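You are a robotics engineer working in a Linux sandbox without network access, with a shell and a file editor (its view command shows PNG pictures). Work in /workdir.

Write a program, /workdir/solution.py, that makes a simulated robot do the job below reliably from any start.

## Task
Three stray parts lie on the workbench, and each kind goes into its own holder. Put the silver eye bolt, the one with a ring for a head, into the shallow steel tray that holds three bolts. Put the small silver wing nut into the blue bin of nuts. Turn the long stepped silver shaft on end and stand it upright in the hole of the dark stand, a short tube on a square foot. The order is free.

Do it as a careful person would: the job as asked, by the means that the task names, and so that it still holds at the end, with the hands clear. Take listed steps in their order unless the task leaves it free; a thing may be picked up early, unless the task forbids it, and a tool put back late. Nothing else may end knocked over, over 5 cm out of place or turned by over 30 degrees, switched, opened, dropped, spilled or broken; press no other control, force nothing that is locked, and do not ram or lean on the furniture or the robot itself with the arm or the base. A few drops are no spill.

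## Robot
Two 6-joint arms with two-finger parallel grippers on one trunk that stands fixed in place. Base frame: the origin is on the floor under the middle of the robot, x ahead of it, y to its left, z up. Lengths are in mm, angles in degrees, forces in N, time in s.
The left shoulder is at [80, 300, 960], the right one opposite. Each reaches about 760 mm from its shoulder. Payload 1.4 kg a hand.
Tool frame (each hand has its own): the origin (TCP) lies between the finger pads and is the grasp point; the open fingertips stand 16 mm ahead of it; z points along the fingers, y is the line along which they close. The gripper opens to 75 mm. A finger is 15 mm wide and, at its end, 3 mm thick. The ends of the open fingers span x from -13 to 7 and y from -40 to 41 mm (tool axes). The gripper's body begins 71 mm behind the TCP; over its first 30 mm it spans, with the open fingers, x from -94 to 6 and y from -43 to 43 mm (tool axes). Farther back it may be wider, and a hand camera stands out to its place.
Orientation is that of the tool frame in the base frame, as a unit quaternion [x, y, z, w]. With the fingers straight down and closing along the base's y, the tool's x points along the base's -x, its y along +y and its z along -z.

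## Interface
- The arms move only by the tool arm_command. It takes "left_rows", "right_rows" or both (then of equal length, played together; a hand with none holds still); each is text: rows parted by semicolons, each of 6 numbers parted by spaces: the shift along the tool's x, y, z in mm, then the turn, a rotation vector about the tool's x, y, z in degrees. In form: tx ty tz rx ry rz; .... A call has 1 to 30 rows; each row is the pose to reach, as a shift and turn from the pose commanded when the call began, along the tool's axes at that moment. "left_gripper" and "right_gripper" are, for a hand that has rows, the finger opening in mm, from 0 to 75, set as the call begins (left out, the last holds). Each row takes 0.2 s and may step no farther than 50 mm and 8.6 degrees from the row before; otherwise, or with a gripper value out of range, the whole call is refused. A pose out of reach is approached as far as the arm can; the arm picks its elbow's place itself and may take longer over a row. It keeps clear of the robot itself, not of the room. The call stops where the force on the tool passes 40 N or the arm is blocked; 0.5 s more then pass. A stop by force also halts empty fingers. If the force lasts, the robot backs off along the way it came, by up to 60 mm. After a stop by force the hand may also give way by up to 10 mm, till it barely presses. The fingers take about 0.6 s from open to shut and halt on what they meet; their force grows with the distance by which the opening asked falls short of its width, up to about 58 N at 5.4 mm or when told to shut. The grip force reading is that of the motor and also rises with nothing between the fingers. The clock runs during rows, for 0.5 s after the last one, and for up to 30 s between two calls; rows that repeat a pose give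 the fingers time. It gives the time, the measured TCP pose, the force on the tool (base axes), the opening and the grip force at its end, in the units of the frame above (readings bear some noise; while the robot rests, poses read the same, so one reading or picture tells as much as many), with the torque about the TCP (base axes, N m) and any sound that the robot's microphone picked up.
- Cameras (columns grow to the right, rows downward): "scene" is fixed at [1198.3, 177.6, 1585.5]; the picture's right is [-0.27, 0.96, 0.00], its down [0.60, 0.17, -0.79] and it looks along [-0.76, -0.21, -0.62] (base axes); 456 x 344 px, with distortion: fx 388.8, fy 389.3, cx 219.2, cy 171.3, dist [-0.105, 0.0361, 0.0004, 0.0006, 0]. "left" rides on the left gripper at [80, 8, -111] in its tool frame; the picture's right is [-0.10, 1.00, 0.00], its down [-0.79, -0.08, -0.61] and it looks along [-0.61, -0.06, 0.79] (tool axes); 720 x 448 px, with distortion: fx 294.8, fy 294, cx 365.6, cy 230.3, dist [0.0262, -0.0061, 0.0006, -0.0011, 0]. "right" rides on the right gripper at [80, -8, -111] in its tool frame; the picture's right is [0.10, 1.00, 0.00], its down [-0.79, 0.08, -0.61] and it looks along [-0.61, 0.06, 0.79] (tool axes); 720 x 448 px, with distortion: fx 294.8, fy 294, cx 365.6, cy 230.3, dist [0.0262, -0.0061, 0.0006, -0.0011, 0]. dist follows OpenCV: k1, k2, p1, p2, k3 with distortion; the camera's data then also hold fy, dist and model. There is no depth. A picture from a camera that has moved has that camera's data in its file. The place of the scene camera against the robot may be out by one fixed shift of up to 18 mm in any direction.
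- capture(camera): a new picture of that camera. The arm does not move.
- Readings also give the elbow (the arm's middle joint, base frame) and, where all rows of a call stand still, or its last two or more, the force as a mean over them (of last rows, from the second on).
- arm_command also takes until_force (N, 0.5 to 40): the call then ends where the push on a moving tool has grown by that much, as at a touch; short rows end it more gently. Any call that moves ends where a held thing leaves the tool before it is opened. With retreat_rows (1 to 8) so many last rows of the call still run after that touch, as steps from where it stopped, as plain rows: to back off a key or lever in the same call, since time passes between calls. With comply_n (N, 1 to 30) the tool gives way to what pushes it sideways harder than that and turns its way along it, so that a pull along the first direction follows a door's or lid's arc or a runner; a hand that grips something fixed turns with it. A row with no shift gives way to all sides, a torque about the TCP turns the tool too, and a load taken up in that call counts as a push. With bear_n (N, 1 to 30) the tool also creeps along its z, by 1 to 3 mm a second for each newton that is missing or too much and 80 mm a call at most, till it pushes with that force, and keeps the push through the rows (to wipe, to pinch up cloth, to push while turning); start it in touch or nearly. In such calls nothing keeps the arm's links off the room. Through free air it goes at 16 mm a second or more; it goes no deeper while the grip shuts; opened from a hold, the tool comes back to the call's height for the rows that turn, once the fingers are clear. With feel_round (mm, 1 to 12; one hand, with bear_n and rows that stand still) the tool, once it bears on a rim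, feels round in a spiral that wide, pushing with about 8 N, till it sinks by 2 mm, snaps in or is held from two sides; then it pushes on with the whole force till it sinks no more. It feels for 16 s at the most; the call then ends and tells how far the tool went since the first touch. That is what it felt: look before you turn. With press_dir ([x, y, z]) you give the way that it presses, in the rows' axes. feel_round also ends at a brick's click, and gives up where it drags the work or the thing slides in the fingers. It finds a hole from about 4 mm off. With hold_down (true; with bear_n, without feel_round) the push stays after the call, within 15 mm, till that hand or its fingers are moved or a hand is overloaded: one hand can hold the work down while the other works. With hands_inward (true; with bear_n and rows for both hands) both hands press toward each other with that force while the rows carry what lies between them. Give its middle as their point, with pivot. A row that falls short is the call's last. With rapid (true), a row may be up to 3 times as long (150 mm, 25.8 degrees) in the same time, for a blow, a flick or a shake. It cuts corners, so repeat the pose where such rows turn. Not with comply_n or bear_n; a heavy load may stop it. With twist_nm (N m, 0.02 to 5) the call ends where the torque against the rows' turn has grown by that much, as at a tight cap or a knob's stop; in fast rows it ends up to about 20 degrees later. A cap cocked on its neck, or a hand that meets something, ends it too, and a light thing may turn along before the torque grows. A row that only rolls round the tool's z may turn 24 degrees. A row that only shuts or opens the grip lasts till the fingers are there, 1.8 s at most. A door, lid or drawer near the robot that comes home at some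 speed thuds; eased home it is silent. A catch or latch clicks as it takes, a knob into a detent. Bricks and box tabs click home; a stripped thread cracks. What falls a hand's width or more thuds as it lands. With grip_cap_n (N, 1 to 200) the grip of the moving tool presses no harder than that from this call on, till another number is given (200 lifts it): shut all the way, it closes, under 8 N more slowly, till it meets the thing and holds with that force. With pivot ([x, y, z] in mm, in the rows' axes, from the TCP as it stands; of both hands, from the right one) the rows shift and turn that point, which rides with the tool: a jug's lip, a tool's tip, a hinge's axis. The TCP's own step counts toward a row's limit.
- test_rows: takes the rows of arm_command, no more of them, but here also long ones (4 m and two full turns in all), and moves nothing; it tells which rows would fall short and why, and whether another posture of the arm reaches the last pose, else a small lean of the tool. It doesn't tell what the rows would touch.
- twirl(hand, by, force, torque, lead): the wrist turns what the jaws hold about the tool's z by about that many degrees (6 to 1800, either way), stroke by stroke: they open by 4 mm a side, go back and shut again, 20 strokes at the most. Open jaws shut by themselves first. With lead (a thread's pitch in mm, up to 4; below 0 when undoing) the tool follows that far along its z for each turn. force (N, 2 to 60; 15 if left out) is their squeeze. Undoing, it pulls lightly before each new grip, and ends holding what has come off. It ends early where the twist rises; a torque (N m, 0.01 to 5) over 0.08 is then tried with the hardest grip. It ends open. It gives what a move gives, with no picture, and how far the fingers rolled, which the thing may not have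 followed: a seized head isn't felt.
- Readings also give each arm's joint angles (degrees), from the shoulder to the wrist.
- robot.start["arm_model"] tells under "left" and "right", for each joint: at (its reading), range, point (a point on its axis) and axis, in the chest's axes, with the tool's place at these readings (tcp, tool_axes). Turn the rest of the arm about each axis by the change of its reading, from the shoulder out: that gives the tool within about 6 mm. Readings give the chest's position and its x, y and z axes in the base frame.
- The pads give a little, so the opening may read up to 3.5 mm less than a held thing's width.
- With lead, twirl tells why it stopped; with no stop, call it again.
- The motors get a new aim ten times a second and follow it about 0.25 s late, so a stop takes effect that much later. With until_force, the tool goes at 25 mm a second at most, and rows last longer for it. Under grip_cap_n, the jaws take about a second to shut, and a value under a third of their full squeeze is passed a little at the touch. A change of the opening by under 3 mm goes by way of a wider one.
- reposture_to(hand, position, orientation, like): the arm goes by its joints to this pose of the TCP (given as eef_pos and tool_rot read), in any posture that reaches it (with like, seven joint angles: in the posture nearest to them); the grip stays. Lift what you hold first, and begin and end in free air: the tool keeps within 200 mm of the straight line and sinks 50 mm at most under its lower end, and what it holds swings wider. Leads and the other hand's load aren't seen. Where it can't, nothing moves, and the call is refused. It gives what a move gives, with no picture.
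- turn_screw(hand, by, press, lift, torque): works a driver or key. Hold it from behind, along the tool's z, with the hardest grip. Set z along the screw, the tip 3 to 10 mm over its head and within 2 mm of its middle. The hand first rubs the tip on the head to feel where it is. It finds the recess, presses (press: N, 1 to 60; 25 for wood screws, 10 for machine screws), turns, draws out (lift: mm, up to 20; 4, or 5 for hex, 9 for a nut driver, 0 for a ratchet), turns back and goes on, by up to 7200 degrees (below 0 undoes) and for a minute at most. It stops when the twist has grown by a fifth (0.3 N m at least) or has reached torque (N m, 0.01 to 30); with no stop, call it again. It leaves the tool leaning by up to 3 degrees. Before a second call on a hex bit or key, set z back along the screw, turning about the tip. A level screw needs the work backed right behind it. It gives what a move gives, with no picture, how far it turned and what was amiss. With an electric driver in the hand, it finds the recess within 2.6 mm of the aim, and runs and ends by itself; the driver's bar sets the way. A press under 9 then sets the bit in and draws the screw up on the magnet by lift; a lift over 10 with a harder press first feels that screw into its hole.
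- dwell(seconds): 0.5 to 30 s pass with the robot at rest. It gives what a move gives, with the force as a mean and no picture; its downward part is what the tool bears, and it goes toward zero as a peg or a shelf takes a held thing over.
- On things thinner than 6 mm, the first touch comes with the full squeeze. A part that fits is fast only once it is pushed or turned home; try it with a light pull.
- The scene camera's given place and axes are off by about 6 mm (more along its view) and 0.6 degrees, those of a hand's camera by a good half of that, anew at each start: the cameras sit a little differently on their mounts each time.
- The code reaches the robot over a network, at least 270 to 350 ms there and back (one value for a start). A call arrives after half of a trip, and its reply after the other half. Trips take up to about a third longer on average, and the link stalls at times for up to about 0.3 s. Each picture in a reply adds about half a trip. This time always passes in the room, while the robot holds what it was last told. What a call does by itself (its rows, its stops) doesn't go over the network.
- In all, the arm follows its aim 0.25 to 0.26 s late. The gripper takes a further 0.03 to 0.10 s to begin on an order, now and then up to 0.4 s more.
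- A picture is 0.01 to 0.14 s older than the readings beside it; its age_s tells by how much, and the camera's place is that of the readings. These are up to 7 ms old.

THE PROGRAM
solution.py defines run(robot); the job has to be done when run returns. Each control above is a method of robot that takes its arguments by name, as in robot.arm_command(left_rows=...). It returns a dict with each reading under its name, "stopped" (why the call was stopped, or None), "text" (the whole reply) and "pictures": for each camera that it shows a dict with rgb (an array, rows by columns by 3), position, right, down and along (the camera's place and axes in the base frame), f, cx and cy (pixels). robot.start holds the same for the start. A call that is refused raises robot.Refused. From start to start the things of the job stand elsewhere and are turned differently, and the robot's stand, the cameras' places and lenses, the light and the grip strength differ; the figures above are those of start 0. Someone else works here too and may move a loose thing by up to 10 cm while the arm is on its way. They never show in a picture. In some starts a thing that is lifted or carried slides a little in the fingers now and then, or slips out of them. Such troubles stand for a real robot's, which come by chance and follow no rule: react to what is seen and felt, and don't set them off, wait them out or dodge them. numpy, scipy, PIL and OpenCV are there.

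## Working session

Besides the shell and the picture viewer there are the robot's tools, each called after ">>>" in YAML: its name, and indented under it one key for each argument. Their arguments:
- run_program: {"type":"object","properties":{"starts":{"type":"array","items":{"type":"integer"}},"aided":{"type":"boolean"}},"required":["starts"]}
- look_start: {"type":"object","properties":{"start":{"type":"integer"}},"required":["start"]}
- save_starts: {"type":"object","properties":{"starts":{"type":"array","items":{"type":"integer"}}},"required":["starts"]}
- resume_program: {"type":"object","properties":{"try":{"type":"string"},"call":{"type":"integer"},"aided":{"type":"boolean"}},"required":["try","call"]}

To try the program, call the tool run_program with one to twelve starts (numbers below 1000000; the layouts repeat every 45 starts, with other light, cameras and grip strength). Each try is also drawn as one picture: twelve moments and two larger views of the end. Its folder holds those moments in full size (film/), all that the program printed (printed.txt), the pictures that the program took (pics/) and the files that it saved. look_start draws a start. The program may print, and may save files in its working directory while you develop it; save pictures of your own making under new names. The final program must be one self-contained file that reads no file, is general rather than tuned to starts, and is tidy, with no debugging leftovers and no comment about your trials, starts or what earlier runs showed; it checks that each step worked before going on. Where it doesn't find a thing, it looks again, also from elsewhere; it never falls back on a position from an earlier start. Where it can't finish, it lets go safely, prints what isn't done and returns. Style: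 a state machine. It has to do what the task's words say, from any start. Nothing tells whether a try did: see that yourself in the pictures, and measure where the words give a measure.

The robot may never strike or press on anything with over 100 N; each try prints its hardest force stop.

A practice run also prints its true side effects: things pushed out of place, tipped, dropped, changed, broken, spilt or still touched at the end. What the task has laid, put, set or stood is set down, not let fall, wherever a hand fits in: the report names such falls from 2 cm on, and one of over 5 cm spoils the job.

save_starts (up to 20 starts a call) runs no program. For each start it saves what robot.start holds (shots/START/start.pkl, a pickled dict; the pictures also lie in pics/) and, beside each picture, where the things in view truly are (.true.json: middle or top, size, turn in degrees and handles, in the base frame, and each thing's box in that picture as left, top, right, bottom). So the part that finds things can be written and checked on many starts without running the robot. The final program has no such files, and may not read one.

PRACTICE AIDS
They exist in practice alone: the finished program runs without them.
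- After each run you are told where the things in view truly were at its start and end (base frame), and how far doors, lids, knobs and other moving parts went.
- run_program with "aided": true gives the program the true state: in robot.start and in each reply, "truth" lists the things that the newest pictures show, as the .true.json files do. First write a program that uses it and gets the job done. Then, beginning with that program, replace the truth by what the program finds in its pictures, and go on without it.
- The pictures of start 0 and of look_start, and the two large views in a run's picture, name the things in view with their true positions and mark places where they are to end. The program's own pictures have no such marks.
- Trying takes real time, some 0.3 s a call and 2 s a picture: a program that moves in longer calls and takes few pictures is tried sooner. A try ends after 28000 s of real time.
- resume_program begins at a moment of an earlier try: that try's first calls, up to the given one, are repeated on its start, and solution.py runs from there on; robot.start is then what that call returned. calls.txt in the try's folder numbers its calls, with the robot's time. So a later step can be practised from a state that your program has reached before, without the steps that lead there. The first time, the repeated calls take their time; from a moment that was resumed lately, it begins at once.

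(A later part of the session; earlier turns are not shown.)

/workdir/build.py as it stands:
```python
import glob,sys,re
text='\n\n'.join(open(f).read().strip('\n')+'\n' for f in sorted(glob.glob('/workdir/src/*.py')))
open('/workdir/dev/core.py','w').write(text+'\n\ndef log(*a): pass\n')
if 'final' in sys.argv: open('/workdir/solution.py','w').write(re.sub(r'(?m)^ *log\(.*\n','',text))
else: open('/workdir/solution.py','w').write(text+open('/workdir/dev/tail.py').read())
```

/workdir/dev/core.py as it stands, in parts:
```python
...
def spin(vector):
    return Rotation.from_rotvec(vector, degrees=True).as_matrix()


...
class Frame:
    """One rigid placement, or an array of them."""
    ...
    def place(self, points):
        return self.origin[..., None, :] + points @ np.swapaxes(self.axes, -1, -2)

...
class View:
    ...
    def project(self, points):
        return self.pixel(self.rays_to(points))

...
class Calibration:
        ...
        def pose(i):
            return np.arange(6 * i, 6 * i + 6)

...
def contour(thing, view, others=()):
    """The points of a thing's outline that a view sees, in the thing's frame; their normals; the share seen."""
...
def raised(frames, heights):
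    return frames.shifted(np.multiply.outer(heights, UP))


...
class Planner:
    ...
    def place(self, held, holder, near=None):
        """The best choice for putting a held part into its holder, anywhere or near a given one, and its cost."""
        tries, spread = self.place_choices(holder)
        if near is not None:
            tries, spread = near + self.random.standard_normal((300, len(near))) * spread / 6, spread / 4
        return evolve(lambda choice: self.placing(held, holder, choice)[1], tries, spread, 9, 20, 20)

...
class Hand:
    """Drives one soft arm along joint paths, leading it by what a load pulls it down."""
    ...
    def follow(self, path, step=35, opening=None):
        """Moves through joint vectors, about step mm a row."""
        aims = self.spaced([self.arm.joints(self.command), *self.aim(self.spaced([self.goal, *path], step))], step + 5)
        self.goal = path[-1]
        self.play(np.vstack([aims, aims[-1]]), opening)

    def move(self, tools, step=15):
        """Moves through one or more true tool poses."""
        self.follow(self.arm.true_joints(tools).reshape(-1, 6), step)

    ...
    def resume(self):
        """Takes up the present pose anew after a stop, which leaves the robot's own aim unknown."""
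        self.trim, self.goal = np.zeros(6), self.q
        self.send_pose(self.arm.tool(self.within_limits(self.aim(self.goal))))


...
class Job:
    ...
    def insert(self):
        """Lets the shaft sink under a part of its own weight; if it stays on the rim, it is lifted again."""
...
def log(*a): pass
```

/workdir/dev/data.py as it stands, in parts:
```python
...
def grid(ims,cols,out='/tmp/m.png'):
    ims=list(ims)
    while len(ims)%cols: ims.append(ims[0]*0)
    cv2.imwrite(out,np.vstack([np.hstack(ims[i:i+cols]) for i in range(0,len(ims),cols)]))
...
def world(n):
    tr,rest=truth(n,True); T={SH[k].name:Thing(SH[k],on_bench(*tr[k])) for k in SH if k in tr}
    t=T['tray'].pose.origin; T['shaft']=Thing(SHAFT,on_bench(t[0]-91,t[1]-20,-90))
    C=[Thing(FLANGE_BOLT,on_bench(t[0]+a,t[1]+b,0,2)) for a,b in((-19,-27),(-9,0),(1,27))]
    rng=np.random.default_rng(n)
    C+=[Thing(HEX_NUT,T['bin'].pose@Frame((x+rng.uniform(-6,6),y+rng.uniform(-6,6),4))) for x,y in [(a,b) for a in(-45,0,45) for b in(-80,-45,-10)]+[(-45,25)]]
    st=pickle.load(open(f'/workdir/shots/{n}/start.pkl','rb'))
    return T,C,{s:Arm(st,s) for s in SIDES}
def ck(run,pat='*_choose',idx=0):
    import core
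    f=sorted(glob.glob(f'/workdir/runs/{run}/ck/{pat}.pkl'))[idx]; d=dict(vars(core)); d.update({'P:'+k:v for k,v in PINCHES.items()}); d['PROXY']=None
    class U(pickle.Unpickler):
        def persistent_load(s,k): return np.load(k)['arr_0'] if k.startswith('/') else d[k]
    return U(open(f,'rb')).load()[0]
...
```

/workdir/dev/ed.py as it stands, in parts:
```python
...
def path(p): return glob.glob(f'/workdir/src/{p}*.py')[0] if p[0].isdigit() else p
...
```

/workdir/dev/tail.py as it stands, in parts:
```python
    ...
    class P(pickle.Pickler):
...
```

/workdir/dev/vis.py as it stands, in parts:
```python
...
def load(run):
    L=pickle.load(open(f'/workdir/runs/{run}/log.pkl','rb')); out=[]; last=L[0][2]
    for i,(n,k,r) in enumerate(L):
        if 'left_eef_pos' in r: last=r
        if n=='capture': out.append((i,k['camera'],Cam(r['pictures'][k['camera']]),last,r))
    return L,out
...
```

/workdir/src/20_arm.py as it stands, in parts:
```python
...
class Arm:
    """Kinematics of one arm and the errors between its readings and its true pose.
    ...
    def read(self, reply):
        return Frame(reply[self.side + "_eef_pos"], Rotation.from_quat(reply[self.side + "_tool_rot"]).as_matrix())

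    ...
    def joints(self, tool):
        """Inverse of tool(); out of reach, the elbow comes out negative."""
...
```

View /tmp/m.png

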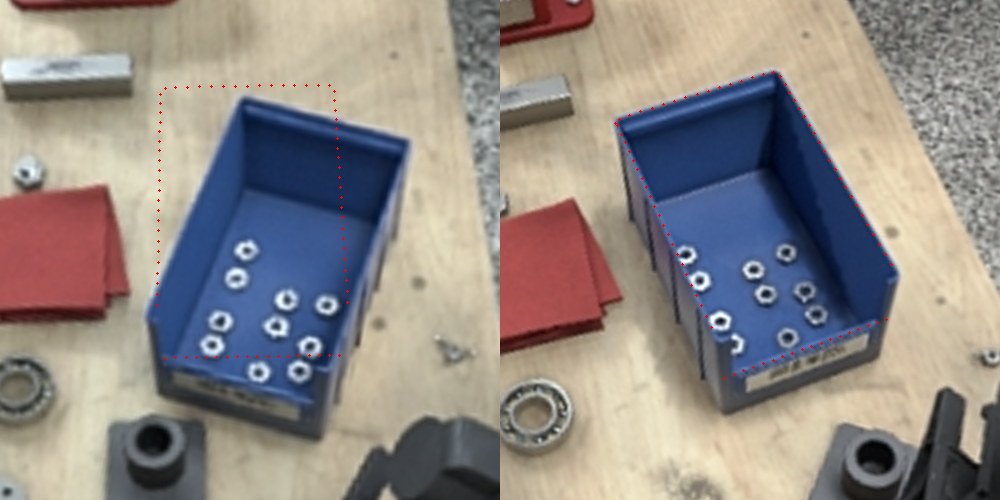

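```bash
cd /workdir && W=260 dev/lg 015_start32 | awk '/^#100 /{f=1} f' | head -34; dev/py - <<'E'
from data import *
L=pickle.load(open('/workdir/runs/015_start32/log.pkl','rb')); arm=Arm(L[0][2],'left'); cmd=arm.read(L[0][2])
for i,(n,k,r) in enumerate(L[:116]):
    if n=='arm_command' and 'left_rows' in k:
        rows=np.array([[float(v) for v in row.split()] for row in k['left_rows'].split(';')]); P=cmd@Frame(rows[:,:3],spin(rows[:,3:])); cmd=P[-1]
        if r['stopped']: cmd=arm.read(r)
    elif n=='reposture_to' and k['hand']=='left': cmd=Frame(k['position'],Rotation.from_quat(k['orientation']).as_matrix())
    else: continue
    if i>100: print(i,'cmd q',arm.joints(cmd),'meas',arm.joints(arm.read(r)),np.array(r['left_joint angles']),r['left_wrist_force'],r['left_torque'])
E
```

```text
#100 capture left
> confirm shaft <546.3 164.8 876 y-92 m0.33 v5> <548.4 164.4 876 y-94 m0.27 v1> 4.34
> STATE grasp shaft
#101 l n 2 {'g': 42.0} cpu 3.1 pos [533.6, 130.5, 937.2] w 41.7 0.1
#102 l n 5 pos [534.8, 127.2, 908.7] w 41.7 0.0
#103 l n 3 pos [535.9, 123.3, 889.4] w 41.7 0.1
#104 l n 2 pos [535.8, 123.4, 889.2] w 41.7 0.0
> near [-0.9 -0.1 1.2 -0. 0.3 0.1]
#105 l n 5 pos [535.0, 121.6, 875.1] w 41.7 0.1 |shaft 529 180 876 y-90 t90
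> touch 2 -1.25 [0.5 -0.2 -0.7 0.1 -0.2 -0.2]
#106 l n 5 {'g': 0.0} pos [543.0, 119.4, 880.5] w 25.3 57.8 |shaft 524 181 876 y-2 t90
> width 25.30
> STATE drag shaft
#107 l n 2 pos [544.9, 119.0, 881.2] w 25.2 58.0
#108 l n 7 pos [566.6, 109.5, 924.2] w 25.1 58.1 |shaft 522 181 877 y-4 t91
> drag [-51.8 6. -48.3 3.2 15.4 0.9]
#109 l n 5 pos [513.8, 117.4, 900.6] w 24.9 58.0 |shaft 486 183 876 y0 t90
> drag [1. -1.9 -24.7 0.7 9.8 1. ]
> STATE let_lie shaft
#110 l n 3 pos [492.8, 122.3, 879.6] w 24.9 57.8 |shaft 487 177 878 y-24 t93
#111 l n 5 {'g': 28.9} pos [492.1, 122.7, 879.0] w 28.9 0.0 left hand out of reach, approached as far as the arm can: row 1 (row 1: the arm can't take that pose from this posture; short by 0.0 mm and 6.0 degrees) |shaft 488 176 876 y0 t90
#112 l n 5 {'g': 42.0} pos [491.9, 122.3, 879.2] w 41.6 0.0 |shaft 490 176 877 y180 t90
#113 l n 10 pos [493.9, 127.1, 933.5] w 41.6 0.1 left hand out of reach, approached as far as the arm can: row 8 (row 8: joint 4 at its end (1 is at the shoulder); short by 6.0 mm and 0.0 degrees) |shaft 494 176 877 y-180 t90
#114 capture left
> peek left [535.7 45.5 945.7] 7.80
#115 l n 15 {'g': 75.0} cpu 3.0 pos [518.6, 120.3, 915.4] w 74.9 0.1 left hand out of reach, approached as far as the arm can: row 8 (row 8: joint 4 at its end (1 is at the shoulder); short by 9.0 mm and 7.0 degrees)
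#116 capture left
> lies <512.9 160.0 876 y-92 m0.28 v2>
> STATE plan shaft
#117 capture scene cpu 3.5
> direct left [3.9 181.2 12.8 -10. 1.7 171.8 3.1] 205.05
> shift left [61.4 -0.7 13.2 2.4 0. 8.2 2.8 1.7] 1.65
> STATE approach shaft
#118 l n 15 {'g': 75.0} cpu 9.5 pos [453.5, 145.4, 894.4] w 74.9 0.0 |bolt 566 199 868 y-109 t0 |shaft 483 205 876 y136 t90
101 cmd q [-18.6  50.6  28.3  90.1  17.6  69.4] meas [-18.5  50.1  28.2  90.4  17.4  69.6] [ 18.5  50.2   0.   41.8  76.7  72.6 -69.5] [2.7, -0.7, 2.3] [0.0, 0.0, -0.02]
102 cmd q [-19.1  56.6  23.4  92.5  17.4  69. ] meas [-18.9  56.   23.5  92.7  17.3  69.4] [ 18.9  56.    0.   37.2  78.9  72.7 -69.3] [3.1, -0.6, 2.2] [0.02, 0.06, -0.02]
103 cmd q [-19.4  60.3  20.1  93.8  17.3  68.5] meas [-19.3  60.1  20.2  93.8  17.2  69. ] [ 19.2  60.3   0.   33.5  80.2  72.7 -69. ] [4.3, -0.9, 1.4] [-0.02, 0.04, -0.01]
104 cmd q [-19.5  60.2  20.2  93.9  17.4  68.4] meas [-19.3  60.   20.4  93.6  17.2  68.9] [ 19.2  60.3   0.   33.5  80.2  72.7 -69. ] [4.9, -1.6, 0.7] [0.05, -0.01, 0.0]
105 cmd q [-19.6  64.4  15.7  96.   17.3  68.3] meas [-19.4  64.5  14.8  96.7  17.4  68.4] [ 19.4  64.7   0.   28.2  83.1  72.7 -68.4] [9.1, -1.5, 4.9] [-0.04, 0.13, -0.05]
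106 cmd q [-19.6  64.4  15.7  96.   17.3  68.3] meas [-19.4  62.8  16.9  93.7  17.2  68.9] [ 19.4  63.    0.   30.3  80.1  72.8 -69. ] [-2.5, 1.2, 1.9] [0.0, 0.0, -0.13]
107 cmd q [-19.6  63.5  15.2  96.3  16.4  68.2] meas [-19.5  64.3  13.8  95.3  16.8  68.9] [ 19.5  64.5   0.   27.1  81.7  73.1 -69. ] [10.8, -3.4, 4.1] [0.11, 0.13, -0.14]
108 cmd q [-21.2  54.1  32.9  87.6  16.   65.9] meas [-20.3  50.5  32.   77.8  14.8  68.4] [ 20.3  50.7   0.   45.5  64.3  75.2 -68.4] [-2.1, 3.0, 3.2] [-0.04, -0.02, -0.23]
109 cmd q [-22.3  43.1  51.6  79.4  15.5  64.5] meas [-21.8  41.6  51.8  72.8  14.   67. ] [ 21.8  41.7   0.   65.3  59.2  75.9 -67. ] [-3.5, 2.3, 1.4] [0.01, -0.17, -0.13]
110 cmd q [-21.8  41.6  51.8  72.8  14.   67. ] meas [-21.8  42.9  53.6  75.3  15.1  66.1] [ 21.7  43.    0.   67.1  61.7  74.8 -66.2] [-6.8, 1.1, -7.1] [-0.12, 0.09, 0.13]
111 cmd q [-21.8  41.6  51.8  72.8  14.   67. ] meas [-21.7  43.1  53.5  75.6  15.3  66.3] [ 21.7  43.1   0.   67.2  61.8  74.7 -66.3] [-1.6, 0.8, -0.9] [-0.01, 0.01, -0.01]
112 cmd q [-21.8  41.6  51.8  72.8  14.   67. ] meas [-21.8  43.1  53.4  75.6  15.3  66.3] [ 21.7  43.1   0.   67.1  62.   74.7 -66.3] [-3.3, 0.7, 0.3] [0.02, -0.02, 0.0]
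113 cmd q [-20.9  41.6  39.9  90.8  15.5  67.1] meas [-20.8  53.   23.3 101.7  16.3  66.4] [ 20.7  53.2   0.   36.7  88.1  73.7 -66.4] [10.6, -5.0, 2.1] [0.04, 0.01, -0.01]
115 cmd q [-40.4  58.9  27.7  93.2 -40.3 107.3] meas [-29.9  58.6  20.4 101.9 -10.   87. ] [ 29.8  58.7   0.   34.   88.2 100.1 -87. ] [-3.6, 2.1, -0.8] [-0.05, 0.02, 0.05]
```

```bash
cd /workdir && dev/py - <<'E'
from data import *
L=pickle.load(open('/workdir/runs/015_start32/log.pkl','rb')); arm=Arm(L[0][2],'left'); print(arm.base,arm.hand,arm.limits.T)
for i in (105,106,107,108,109,110,111):
    n,k,r=L[i]; print(i,k['left_rows'][-330:]); print('  ',' | '.join(l for l in r['text'].split('\n') if not l.startswith(('right','chest axes'))))
    tt=r['truth']; tt=tt.get('things',[]) if isinstance(tt,dict) else tt
    print('  ',[ {a:b for a,b in t.items() if a!='box'} for t in tt if t['name']=='layshaft'])
E
grep -n "" runs/015_start32/calls.txt | sed -n 104,113p | cut -c1-200
```

```text
[ 60.2 300.2 960. ] [ 44.    0.  166.3] [[-148.   -88.     0.   -74.2  -88.6 -118. ]
 [ 173.   118.   161.3  101.8   87.4  118. ]]
105 0.748 0.309 3.911 0.395 0.169 -0.132; 1.530 0.545 7.842 0.790 0.339 -0.263; 2.348 0.706 11.791 1.184 0.510 -0.394; 3.200 0.793 15.756 1.579 0.681 -0.525; 3.200 0.793 15.756 1.579 0.681 -0.525
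   time: 307.5 | left_eef_pos: [535.0, 121.6, 875.1] | left_tool_rot: [0.689, 0.708, -0.123, 0.094] | left_wrist_force: [9.1, -1.5, 4.9] | left_torque: [-0.04, 0.13, -0.05] | left_gripper_width: 41.7 | left_grasp_force: 0.1 | left_joint angles: [19.4, 64.7, 0.0, 28.2, 83.1, 72.7, -68.4] | left_elbow: [305.5, 214.3, 1071.6] | left joints allow a turn about the tool's z of: [40.0, -10.0] | chest position: [0.1, 0.2, 960.0]
   [{'name': 'layshaft', 'centre': [529.0, 180.0, 876.0], 'size': [32.0, 32.0, 190.0], 'yaw': -90.0, 'tilt': 90, 'foot_top_z': [860.0, 892.0]}]
106 0.000 0.000 0.000 0.000 -0.000 -0.000; 0.000 0.000 0.000 0.000 -0.000 -0.000; 0.000 0.000 0.000 0.000 -0.000 -0.000; 0.000 0.000 0.000 0.000 -0.000 -0.000; 0.000 0.000 0.000 0.000 -0.000 -0.000
   time: 309.5 | left_eef_pos: [543.0, 119.4, 880.5] | left_tool_rot: [0.694, 0.702, -0.112, 0.114] | left_wrist_force: [-2.5, 1.2, 1.9] | left_mean force: [2.52, -0.42, 2.53] | left_torque: [0.0, 0.0, -0.13] | left_gripper_width: 25.3 | left_grasp_force: 57.8 | left_joint angles: [19.4, 63.0, 0.0, 30.3, 80.1, 72.8, -69.0] | left_elbow: [301.1, 214.1, 1081.6] | left joints allow a turn about the tool's z of: [40.0, -10.0] | chest position: [0.2, 0.2, 960.0]
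   [{'name': 'layshaft', 'centre': [524.0, 181.0, 876.0], 'size': [32.0, 32.0, 190.0], 'yaw': -2.0, 'tilt': 90, 'foot_top_z': [859.0, 893.0]}]
107 -1.300 1.769 -10.300 -1.271 0.414 0.237; -1.300 1.769 -10.300 -1.271 0.414 0.237
   time: 310.8 | left_eef_pos: [544.9, 119.0, 881.2] | left_tool_rot: [0.695, 0.702, -0.109, 0.113] | left_wrist_force: [10.8, -3.4, 4.1] | left_torque: [0.11, 0.13, -0.14] | left_gripper_width: 25.2 | left_grasp_force: 58.0 | left_joint angles: [19.5, 64.5, 0.0, 27.1, 81.7, 73.1, -69.0] | left_elbow: [303.3, 215.3, 1074.6] | left joints allow a turn about the tool's z of: [40.0, -10.0] | chest position: [0.2, 0.2, 960.0]
   [{'name': 'layshaft', 'centre': [524.0, 181.0, 876.0], 'size': [32.0, 32.0, 190.0], 'yaw': -2.0, 'tilt': 90, 'foot_top_z': [859.0, 893.0]}]
108 -1.313 -2.774 -0.008 -0.029 0.039 -0.116; -2.458 -5.844 0.071 -0.058 0.078 -0.232; -3.432 -9.207 0.236 -0.086 0.116 -0.349; -4.230 -12.859 0.487 -0.114 0.154 -0.466; -4.850 -16.797 0.825 -0.141 0.191 -0.583; -5.290 -21.015 1.249 -0.168 0.228 -0.700; -5.290 -21.015 1.249 -0.168 0.228 -0.700
   time: 313.0 | left_eef_pos: [566.6, 109.5, 924.2] | left_tool_rot: [0.699, 0.683, -0.047, 0.206] | left_wrist_force: [-2.1, 3.0, 3.2] | left_torque: [-0.04, -0.02, -0.23] | left_gripper_width: 25.1 | left_grasp_force: 58.1 | left_joint angles: [20.3, 50.7, 0.0, 45.5, 64.3, 75.2, -68.4] | left_elbow: [268.4, 220.8, 1124.5] | left joints allow a turn about the tool's z of: [50.0, -40.0] | chest position: [0.2, 0.2, 960.0]
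   [{'name': 'layshaft', 'centre': [522.0, 181.0, 877.0], 'size': [32.0, 32.0, 190.0], 'yaw': -4.0, 'tilt': 91, 'foot_top_z': [858.0, 896.0]}]
109 0.470 -7.528 -1.461 -0.046 0.085 -0.058; 1.412 -15.722 -2.651 -0.094 0.170 -0.117; 2.834 -24.561 -3.558 -0.142 0.253 -0.175; 4.739 -34.021 -4.174 -0.191 0.336 -0.234; 4.739 -34.021 -4.174 -0.191 0.336 -0.234
   time: 314.8 | left_eef_pos: [513.8, 117.4, 900.6] | left_tool_rot: [0.7, 0.694, -0.066, 0.157] | left_wrist_force: [-3.5, 2.3, 1.4] | left_torque: [0.01, -0.17, -0.13] | left_gripper_width: 24.9 | left_grasp_force: 58.0 | left_joint angles: [21.8, 41.7, 0.0, 65.3, 59.2, 75.9, -67.0] | left_elbow: [242.1, 226.7, 1155.9] | left joints allow a turn about the tool's z of: [50.0, -190.0] | chest position: [0.2, 0.2, 960.0]
   [{'name': 'layshaft', 'centre': [486.0, 183.0, 876.0], 'size': [32.0, 32.0, 190.0], 'yaw': 0.0, 'tilt': 90, 'foot_top_z': [858.0, 894.0]}]
110 -4.097 15.980 -5.930 -3.889 -0.937 2.064; -8.381 31.780 -13.184 -7.814 -1.779 4.075; -8.381 31.780 -13.184 -7.814 -1.779 4.075
   time: 316.3 | left_eef_pos: [492.8, 122.3, 879.6] | left_tool_rot: [0.693, 0.705, -0.095, 0.115] | left_wrist_force: [-6.8, 1.1, -7.1] | left_torque: [-0.12, 0.09, 0.13] | left_gripper_width: 24.9 | left_grasp_force: 57.8 | left_joint angles: [21.7, 43.0, 0.0, 67.1, 61.7, 74.8, -66.2] | left_elbow: [243.8, 229.1, 1152.9] | left joints allow a turn about the tool's z of: [50.0, -190.0] | chest position: [0.3, 0.2, 960.0]
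   [{'name': 'layshaft', 'centre': [487.0, 177.0, 878.0], 'size': [32.0, 32.0, 190.0], 'yaw': -24.0, 'tilt': 93, 'foot_top_z': [855.0, 901.0]}]
111 0.000 0.000 0.000 0.000 -0.000 0.000; 0.000 0.000 0.000 0.000 -0.000 0.000; 0.000 0.000 0.000 0.000 -0.000 0.000; 0.000 0.000 0.000 0.000 -0.000 0.000; 0.000 0.000 0.000 0.000 -0.000 0.000
   time: 317.9 | left_eef_pos: [492.1, 122.7, 879.0] | left_tool_rot: [0.694, 0.705, -0.097, 0.113] | left_wrist_force: [-1.6, 0.8, -0.9] | left_mean force: [-0.09, -0.04, -0.19] | left_torque: [-0.01, 0.01, -0.01] | left_gripper_width: 28.9 | left_grasp_force: 0.0 | left_joint angles: [21.7, 43.1, 0.0, 67.2, 61.8, 74.7, -66.3] | left_elbow: [243.8, 229.1, 1152.9] | left hand out of reach, approached as far as the arm can: row 1 (row 1: the arm can't take that pose from this posture; short by 0.0 mm and 6.0 degrees) | left joints allow a turn about the tool's z of: [50.0, -190.0] | chest position: [0.2, 0.2, 960.0]
   [{'name': 'layshaft', 'centre': [488.0, 176.0, 876.0], 'size': [32.0, 32.0, 190.0], 'yaw': 0.0, 'tilt': 90, 'foot_top_z': [860.0, 892.0]}]
104:104 305.6 s arm_command
105:105 307.5 s arm_command
106:106 309.5 s arm_command
107:107 310.8 s arm_command
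108:108 313.0 s arm_command
109:109 314.8 s arm_command
110:110 316.3 s arm_command
111:111 317.9 s arm_command
112:112 319.9 s arm_command
113:113 322.4 s arm_command
```

```bash
cd /workdir && cat > solution.py <<'E'
import pickle,numpy as np
def run(robot):
    L=pickle.load(open('/workdir/runs/015_start32/log.pkl','rb'))
    def show(t,r):
        tt=r.get('truth') or []; tt=tt.get('things',[]) if isinstance(tt,dict) else tt
        print(t,r['left_eef_pos'],r['left_joint angles'],r['left_wrist_force'],r['left_gripper_width'],[x['centre'] for x in tt if x['name']=='layshaft'],[l for l in r['text'].split('\n') if 'reach' in l or 'stop' in l])
    still='; '.join(['0 0 0 0 0 0']*3)
    for i in (106,107,108,109,110):
        show(i,robot.arm_command(**L[i][1]))
        if i in (107,108,110):
            robot.capture(camera='left'); robot.capture(camera='scene'); show('  still',robot.arm_command(left_rows=still))
E
```

```text
(no output)
```

>>> resume_program:
  try: "015_start32"
  call: 105
  aided: true

```text
start 32: the program ran to its end; ended at 320 s after 14 calls; force stops 0; side effects: layshaft is still touched; picture: runs/016_start32/film.png
truly, at the start (base frame, mm): eye bolt middle [520.0, 60.0, 864.0], turned 0.0 degrees; bolt tray middle [620.0, 200.0, 874.0], turned 0.0 degrees; wing nut middle [508.0, 0.0, 870.0], turned -176.0 degrees; parts bin middle [577.0, -146.0, 922.0], turned -67.0 degrees; layshaft middle [529.0, 180.0, 876.0], turned -94.0 degrees; shaft stand middle [801.0, 71.0, 884.0], turned -157.0 degrees; flange bolt middle [621.0, 227.0, 872.0], turned 0.0 degrees; flange bolt middle [611.0, 200.0, 872.0], turned 0.0 degrees; flange bolt middle [601.0, 173.0, 872.0], turned 0.0 degrees; nut middle [582.0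, -149.0, 868.0], turned 94.0 degrees; nut middle [571.0, -102.0, 868.0], turned 71.0 degrees; nut middle [598.0, -90.0, 868.0], turned 140.0 degrees; synchro ring middle [785.0, 280.0, 864.0], turned -90.0 degrees; round pump cover middle [798.0, 390.0, 867.0], turned -90.0 degrees; idler gear middle [790.0, 180.0, 874.0], turned -90.0 degrees; thrust washer middle [778.0, 503.0, 862.0], turned -90.0 degrees
truly, at the end (base frame, mm): eye bolt middle [520.0, 62.0, 864.0], turned 38.0 degrees; bolt tray middle [619.0, 201.0, 874.0], turned 0.0 degrees; wing nut middle [653.0, -131.0, 874.0], turned -170.0 degrees; parts bin middle [577.0, -146.0, 922.0], turned -67.0 degrees; layshaft middle [491.0, 178.0, 876.0], turned 0.0 degrees; shaft stand middle [801.0, 71.0, 884.0], turned -157.0 degrees; flange bolt middle [600.0, 168.0, 871.0], turned 5.0 degrees; flange bolt middle [606.0, 196.0, 871.0], turned 6.0 degrees; flange bolt middle [620.0, 223.0, 871.0], turned 4.0 degrees; nut middle [598.0, -90.0, 868.0], turned 140.0 degrees; nut middle [571.0, -102.0, 868.0], turned 71.0 degrees; nut middle [529.0, -121.0, 868.0], turned 2.0 degrees; nut middle [582.0, -149.0, 868.0], turned 94.0 degrees; nut middle [557.0, -160.0, 868.0], turned 25.0 degrees; nut middle [561.0, -193.0, 868.0], turned 48.0 degrees; idler gear middle [790.0, 180.0, 874.0], turned -90.0 degrees
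truly, parts that move: right workbench drawer slides from 0 (shut) to 565 (open) mm: 0 at the start, 0 to 0 on the way, 0 at the end; ball bearing inner race turns from 0 (shut) to 360 (open) degrees: -0 at the start, -0 to -0 on the way, -0 at the end
106 [543.8, 120.4, 881.4] [19.3, 63.1, 0.0, 29.8, 80.5, 72.9, -69.4] [-10.1, 3.7, 0.9] 24.8 [[522.0, 181.0, 876.0]] []
107 [545.1, 120.7, 881.9] [19.3, 64.2, 0.0, 27.6, 81.6, 73.0, -69.4] [4.8, -1.5, 3.5] 24.8 [[522.0, 181.0, 876.0]] []
  still [545.0, 120.6, 881.7] [19.3, 64.2, 0.0, 27.6, 81.6, 73.0, -69.3] [0.9, -0.5, 3.8] 24.8 [[522.0, 181.0, 876.0]] []
108 [566.7, 112.2, 925.4] [19.8, 50.9, 0.0, 44.6, 65.2, 74.5, -68.5] [-3.4, 4.8, 6.6] 24.8 [[520.0, 181.0, 877.0]] []
  still [526.1, 124.0, 876.3] [20.1, 54.6, 0.0, 47.2, 71.8, 74.6, -67.9] [-11.1, 5.8, -3.4] 24.8 [[518.0, 179.0, 876.0]] []
109 [497.0, 124.8, 874.0] [21.7, 44.3, 0.0, 66.2, 61.8, 75.8, -67.0] [-4.5, 3.2, -0.3] 24.8 [[494.0, 177.0, 876.0]] []
110 [496.7, 125.0, 874.3] [21.6, 44.3, 0.0, 66.1, 62.0, 75.6, -67.0] [-4.4, 1.0, -5.2] 24.8 [[491.0, 178.0, 876.0]] []
  still [496.7, 124.9, 874.3] [21.6, 44.3, 0.0, 66.1, 62.0, 75.6, -67.0] [-2.2, 1.7, -4.6] 24.8 [[491.0, 178.0, 876.0]] []
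```

```bash
cd /workdir && ls runs/016_start32/pics; dev/py - <<'E'
from data import *
fs=sorted(glob.glob('/workdir/runs/016_start32/pics/*_left.png'))
ims=[cv2.resize(cv2.imread(f),None,fx=.7,fy=.7) for f in fs[-3:]]
for f in fs[-3:]:
    j=json.load(open(f[:-3]+'json')); print(f[-14:],j['position'],j['along'])
grid(ims,3)
E
```

```text
137_left.json
137_left.png
138_scene.json
138_scene.png
141_left.json
141_left.png
142_scene.json
142_scene.png
146_left.json
146_left.png
147_scene.json
147_scene.png
s/137_left.png [553.3, 232.2, 962.4] [-0.0497, -0.8256, -0.5621]
s/141_left.png [553.1, 228.8, 991.7] [0.0536, -0.8458, -0.5309]
s/146_left.png [502.1, 233.6, 958.6] [-0.0344, -0.8051, -0.5921]
```

View /tmp/m.png

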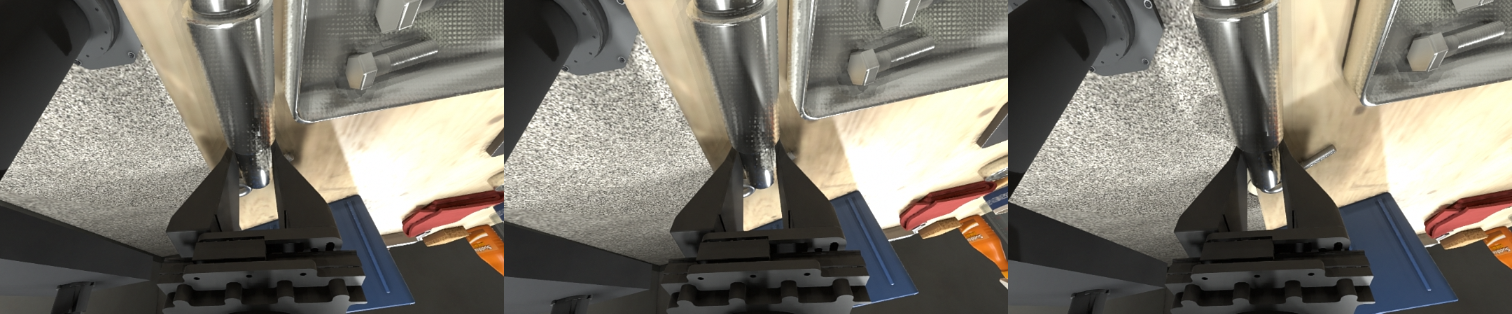

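```bash
cd /workdir && cat > solution.py <<'E'
import pickle,numpy as np,sys
sys.path.insert(0,'/workdir/dev')
from core import *
np.set_printoptions(precision=1,suppress=True,linewidth=200)
def run(robot):
    L=pickle.load(open('/workdir/runs/015_start32/log.pkl','rb'))
    class R: start=L[0][2]; Refused=robot.Refused; arm_command=staticmethod(robot.arm_command); reposture_to=staticmethod(robot.reposture_to)
    h=Hand(R,'left')
    def show(t,r):
        h.reply=r
        tt=r.get('truth') or []; tt=tt.get('things',[]) if isinstance(tt,dict) else tt
        print(t,r['left_eef_pos'],h.q,'cmd',h.arm.joints(h.command),r['left_wrist_force'],[x['centre'] for x in tt if x['name']=='layshaft'],[l[-90:] for l in r['text'].split('\n') if 'reach' in l or 'stop' in l])
    still='; '.join(['0 0 0 0 0 0']*3)
    for i in (106,107,108,109,110,111,112,113):
        show(i,robot.arm_command(**L[i][1]))
    show('  still',robot.arm_command(left_rows=still))
    h.resume(); show('resume',h.reply)
    h.move(raised(h.tool,60)); show('up',h.reply)
    h.follow([h.goal+(0,-10,20,-20,0,0)]); show('back',h.reply)
E
```

```text
(no output)
```

>>> resume_program:
  try: "015_start32"
  call: 105
  aided: true

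```text
start 32: the program ran to its end; ended at 325 s after 12 calls; force stops 0; side effects: none; picture: runs/017_start32/film.png
truly, at the start (base frame, mm): eye bolt middle [520.0, 60.0, 864.0], turned 0.0 degrees; bolt tray middle [620.0, 200.0, 874.0], turned 0.0 degrees; wing nut middle [508.0, 0.0, 870.0], turned -176.0 degrees; parts bin middle [577.0, -146.0, 922.0], turned -67.0 degrees; layshaft middle [529.0, 180.0, 876.0], turned -94.0 degrees; shaft stand middle [801.0, 71.0, 884.0], turned -157.0 degrees; flange bolt middle [621.0, 227.0, 872.0], turned 0.0 degrees; flange bolt middle [611.0, 200.0, 872.0], turned 0.0 degrees; flange bolt middle [601.0, 173.0, 872.0], turned 0.0 degrees; nut middle [582.0, -149.0, 868.0], turned 94.0 degrees; nut middle [571.0, -102.0, 868.0], turned 71.0 degrees; nut middle [598.0, -90.0, 868.0], turned 140.0 degrees; synchro ring middle [785.0, 280.0, 864.0], turned -90.0 degrees; round pump cover middle [798.0, 390.0, 867.0], turned -90.0 degrees; idler gear middle [790.0, 180.0, 874.0], turned -90.0 degrees; thrust washer middle [778.0, 503.0, 862.0], turned -90.0 degrees
truly, at the end (base frame, mm): eye bolt middle [520.0, 62.0, 864.0], turned 38.0 degrees; bolt tray middle [619.0, 201.0, 874.0], turned 0.0 degrees; wing nut middle [653.0, -131.0, 874.0], turned -170.0 degrees; parts bin middle [577.0, -146.0, 922.0], turned -67.0 degrees; layshaft middle [490.0, 179.0, 876.0], turned -90.0 degrees; shaft stand middle [801.0, 71.0, 884.0], turned -157.0 degrees; flange bolt middle [600.0, 168.0, 871.0], turned 5.0 degrees; flange bolt middle [606.0, 196.0, 871.0], turned 6.0 degrees; flange bolt middle [620.0, 223.0, 871.0], turned 4.0 degrees; nut middle [598.0, -90.0, 868.0], turned 140.0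 degrees; nut middle [571.0, -102.0, 868.0], turned 71.0 degrees; nut middle [529.0, -121.0, 868.0], turned 2.0 degrees; nut middle [582.0, -149.0, 868.0], turned 94.0 degrees; nut middle [561.0, -193.0, 868.0], turned 48.0 degrees; nut middle [557.0, -160.0, 868.0], turned 25.0 degrees; idler gear middle [790.0, 180.0, 874.0], turned -90.0 degrees
106 [543.8, 120.4, 881.4] [-19.3  62.6  17.1  93.6  17.1  69.3] cmd [-0.3 26.5 78.  74.8 -0.3  0.3] [-10.1, 3.7, 0.9] [[522.0, 181.0, 876.0]] []
107 [545.2, 120.4, 882.0] [-19.3  64.6  13.1  95.8  17.   69.2] cmd [-0.3 26.5 78.  74.8 -0.3  0.3] [9.3, -3.1, 5.1] [[522.0, 180.0, 876.0]] []
108 [569.5, 110.9, 928.5] [-20.   51.1  30.1  78.9  15.2  68.6] cmd [-0.3 26.5 78.  74.8 -0.3  0.3] [-2.5, 4.9, 9.1] [[520.0, 181.0, 877.0]] []
109 [542.7, 114.7, 914.8] [-21.1  41.6  50.   68.1  13.6  67.7] cmd [-0.3 26.5 78.  74.8 -0.3  0.3] [-1.9, 3.8, 7.0] [[504.0, 181.0, 877.0]] []
110 [493.3, 127.7, 875.3] [-21.4  43.   54.4  74.9  14.5  66.9] cmd [-0.3 26.5 78.  74.8 -0.3  0.3] [-13.3, 5.2, -8.2] [[487.0, 181.0, 876.0]] []
111 [494.3, 126.2, 877.1] [-21.4  43.   54.   75.   15.   67. ] cmd [-0.3 26.5 78.  74.8 -0.3  0.3] [-3.7, 1.2, -0.7] [[490.0, 179.0, 876.0]] ["1 (row 1: the arm can't take that pose from this posture; short by 0.0 mm and 5.0 degrees)"]
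112 [494.3, 126.5, 877.0] [-21.4  42.8  54.3  74.7  14.9  67. ] cmd [-0.3 26.5 78.  74.8 -0.3  0.3] [-0.2, 0.1, 0.4] [[490.0, 179.0, 876.0]] []
113 [490.8, 130.0, 935.8] [-20.7  51.5  25.5 101.2  16.   66.9] cmd [-0.3 26.5 78.  74.8 -0.3  0.3] [4.6, -2.9, 1.1] [[490.0, 179.0, 876.0]] []
  still [490.8, 130.1, 935.8] [-20.7  51.5  25.5 101.2  16.   66.9] cmd [-0.3 26.5 78.  74.8 -0.3  0.3] [4.3, -2.1, 0.1] [[490.0, 179.0, 876.0]] []
resume [490.7, 130.0, 936.2] [-20.7  51.7  25.  101.6  16.   66.9] cmd [-20.7  51.5  25.5 101.2  16.   66.9] [3.6, -1.0, 2.0] [[490.0, 179.0, 876.0]] []
up [535.0, 112.9, 984.1] [-20.8  57.6   3.1 104.1  15.9  66.8] cmd [-20.7  54.8   6.  101.3  16.   66.9] [5.1, -2.0, -1.2] [[490.0, 179.0, 876.0]] []
back [538.8, 111.4, 989.6] [-20.7  55.3   6.6 101.2  16.   66.8] cmd [-20.7  54.8   6.  101.3  16.   66.9] [3.8, -1.5, -0.7] [[490.0, 179.0, 876.0]] []
```

```bash
cd /workdir && python build.py && dev/py - <<'E'
from data import *
import core
core.Arm.home=np.array([0,26.5,78,74.8,0,0.])
ims=[]
for run,pat,idx in (('015_start26','*_plan',2),('015_start17','*_carry',2)):
    f=sorted(glob.glob(f'/workdir/runs/{run}/ck/{pat}.pkl')); print([os.path.basename(x) for x in f])
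    j=ck(run,pat,idx); V=j.world.views; print([(v.arm.side[0] if v.arm else 's',v.tied) for v in V[-8:]])
    j0=ck(run,'*_approach',1); b=j0.world.things['bin']
    k=len(j0.world.views) if '26' in run else len(ck(run,'*_carry',1).world.views)
    v=V[k]; im=np.ascontiguousarray(v.rgb[...,::-1])
    for u in v.project(b.pose.place(contour(b,v)[0])): cv2.circle(im,(int(u[0]),int(u[1])),1,(0,0,255),-1)
    print(v.tied,contour(b,v)[2]); ims.append(im)
grid(ims,2)
E
```

```text
['021_plan.pkl', '048_plan.pkl', '056_plan.pkl', '125_plan.pkl', '188_plan.pkl', '219_plan.pkl']
[('l', True), ('l', True), ('l', True), ('s', False), ('l', False), ('s', False), ('r', True), ('r', True)]
False 0.6842105263157895
['038_carry.pkl', '071_carry.pkl', '081_carry.pkl', '091_carry.pkl', '132_carry.pkl', '142_carry.pkl', '152_carry.pkl', '162_carry.pkl', '172_carry.pkl', '181_carry.pkl']
[('s', False), ('r', True), ('r', True), ('r', True), ('r', False), ('s', False), ('l', True), ('l', True)]
False 0.64
```

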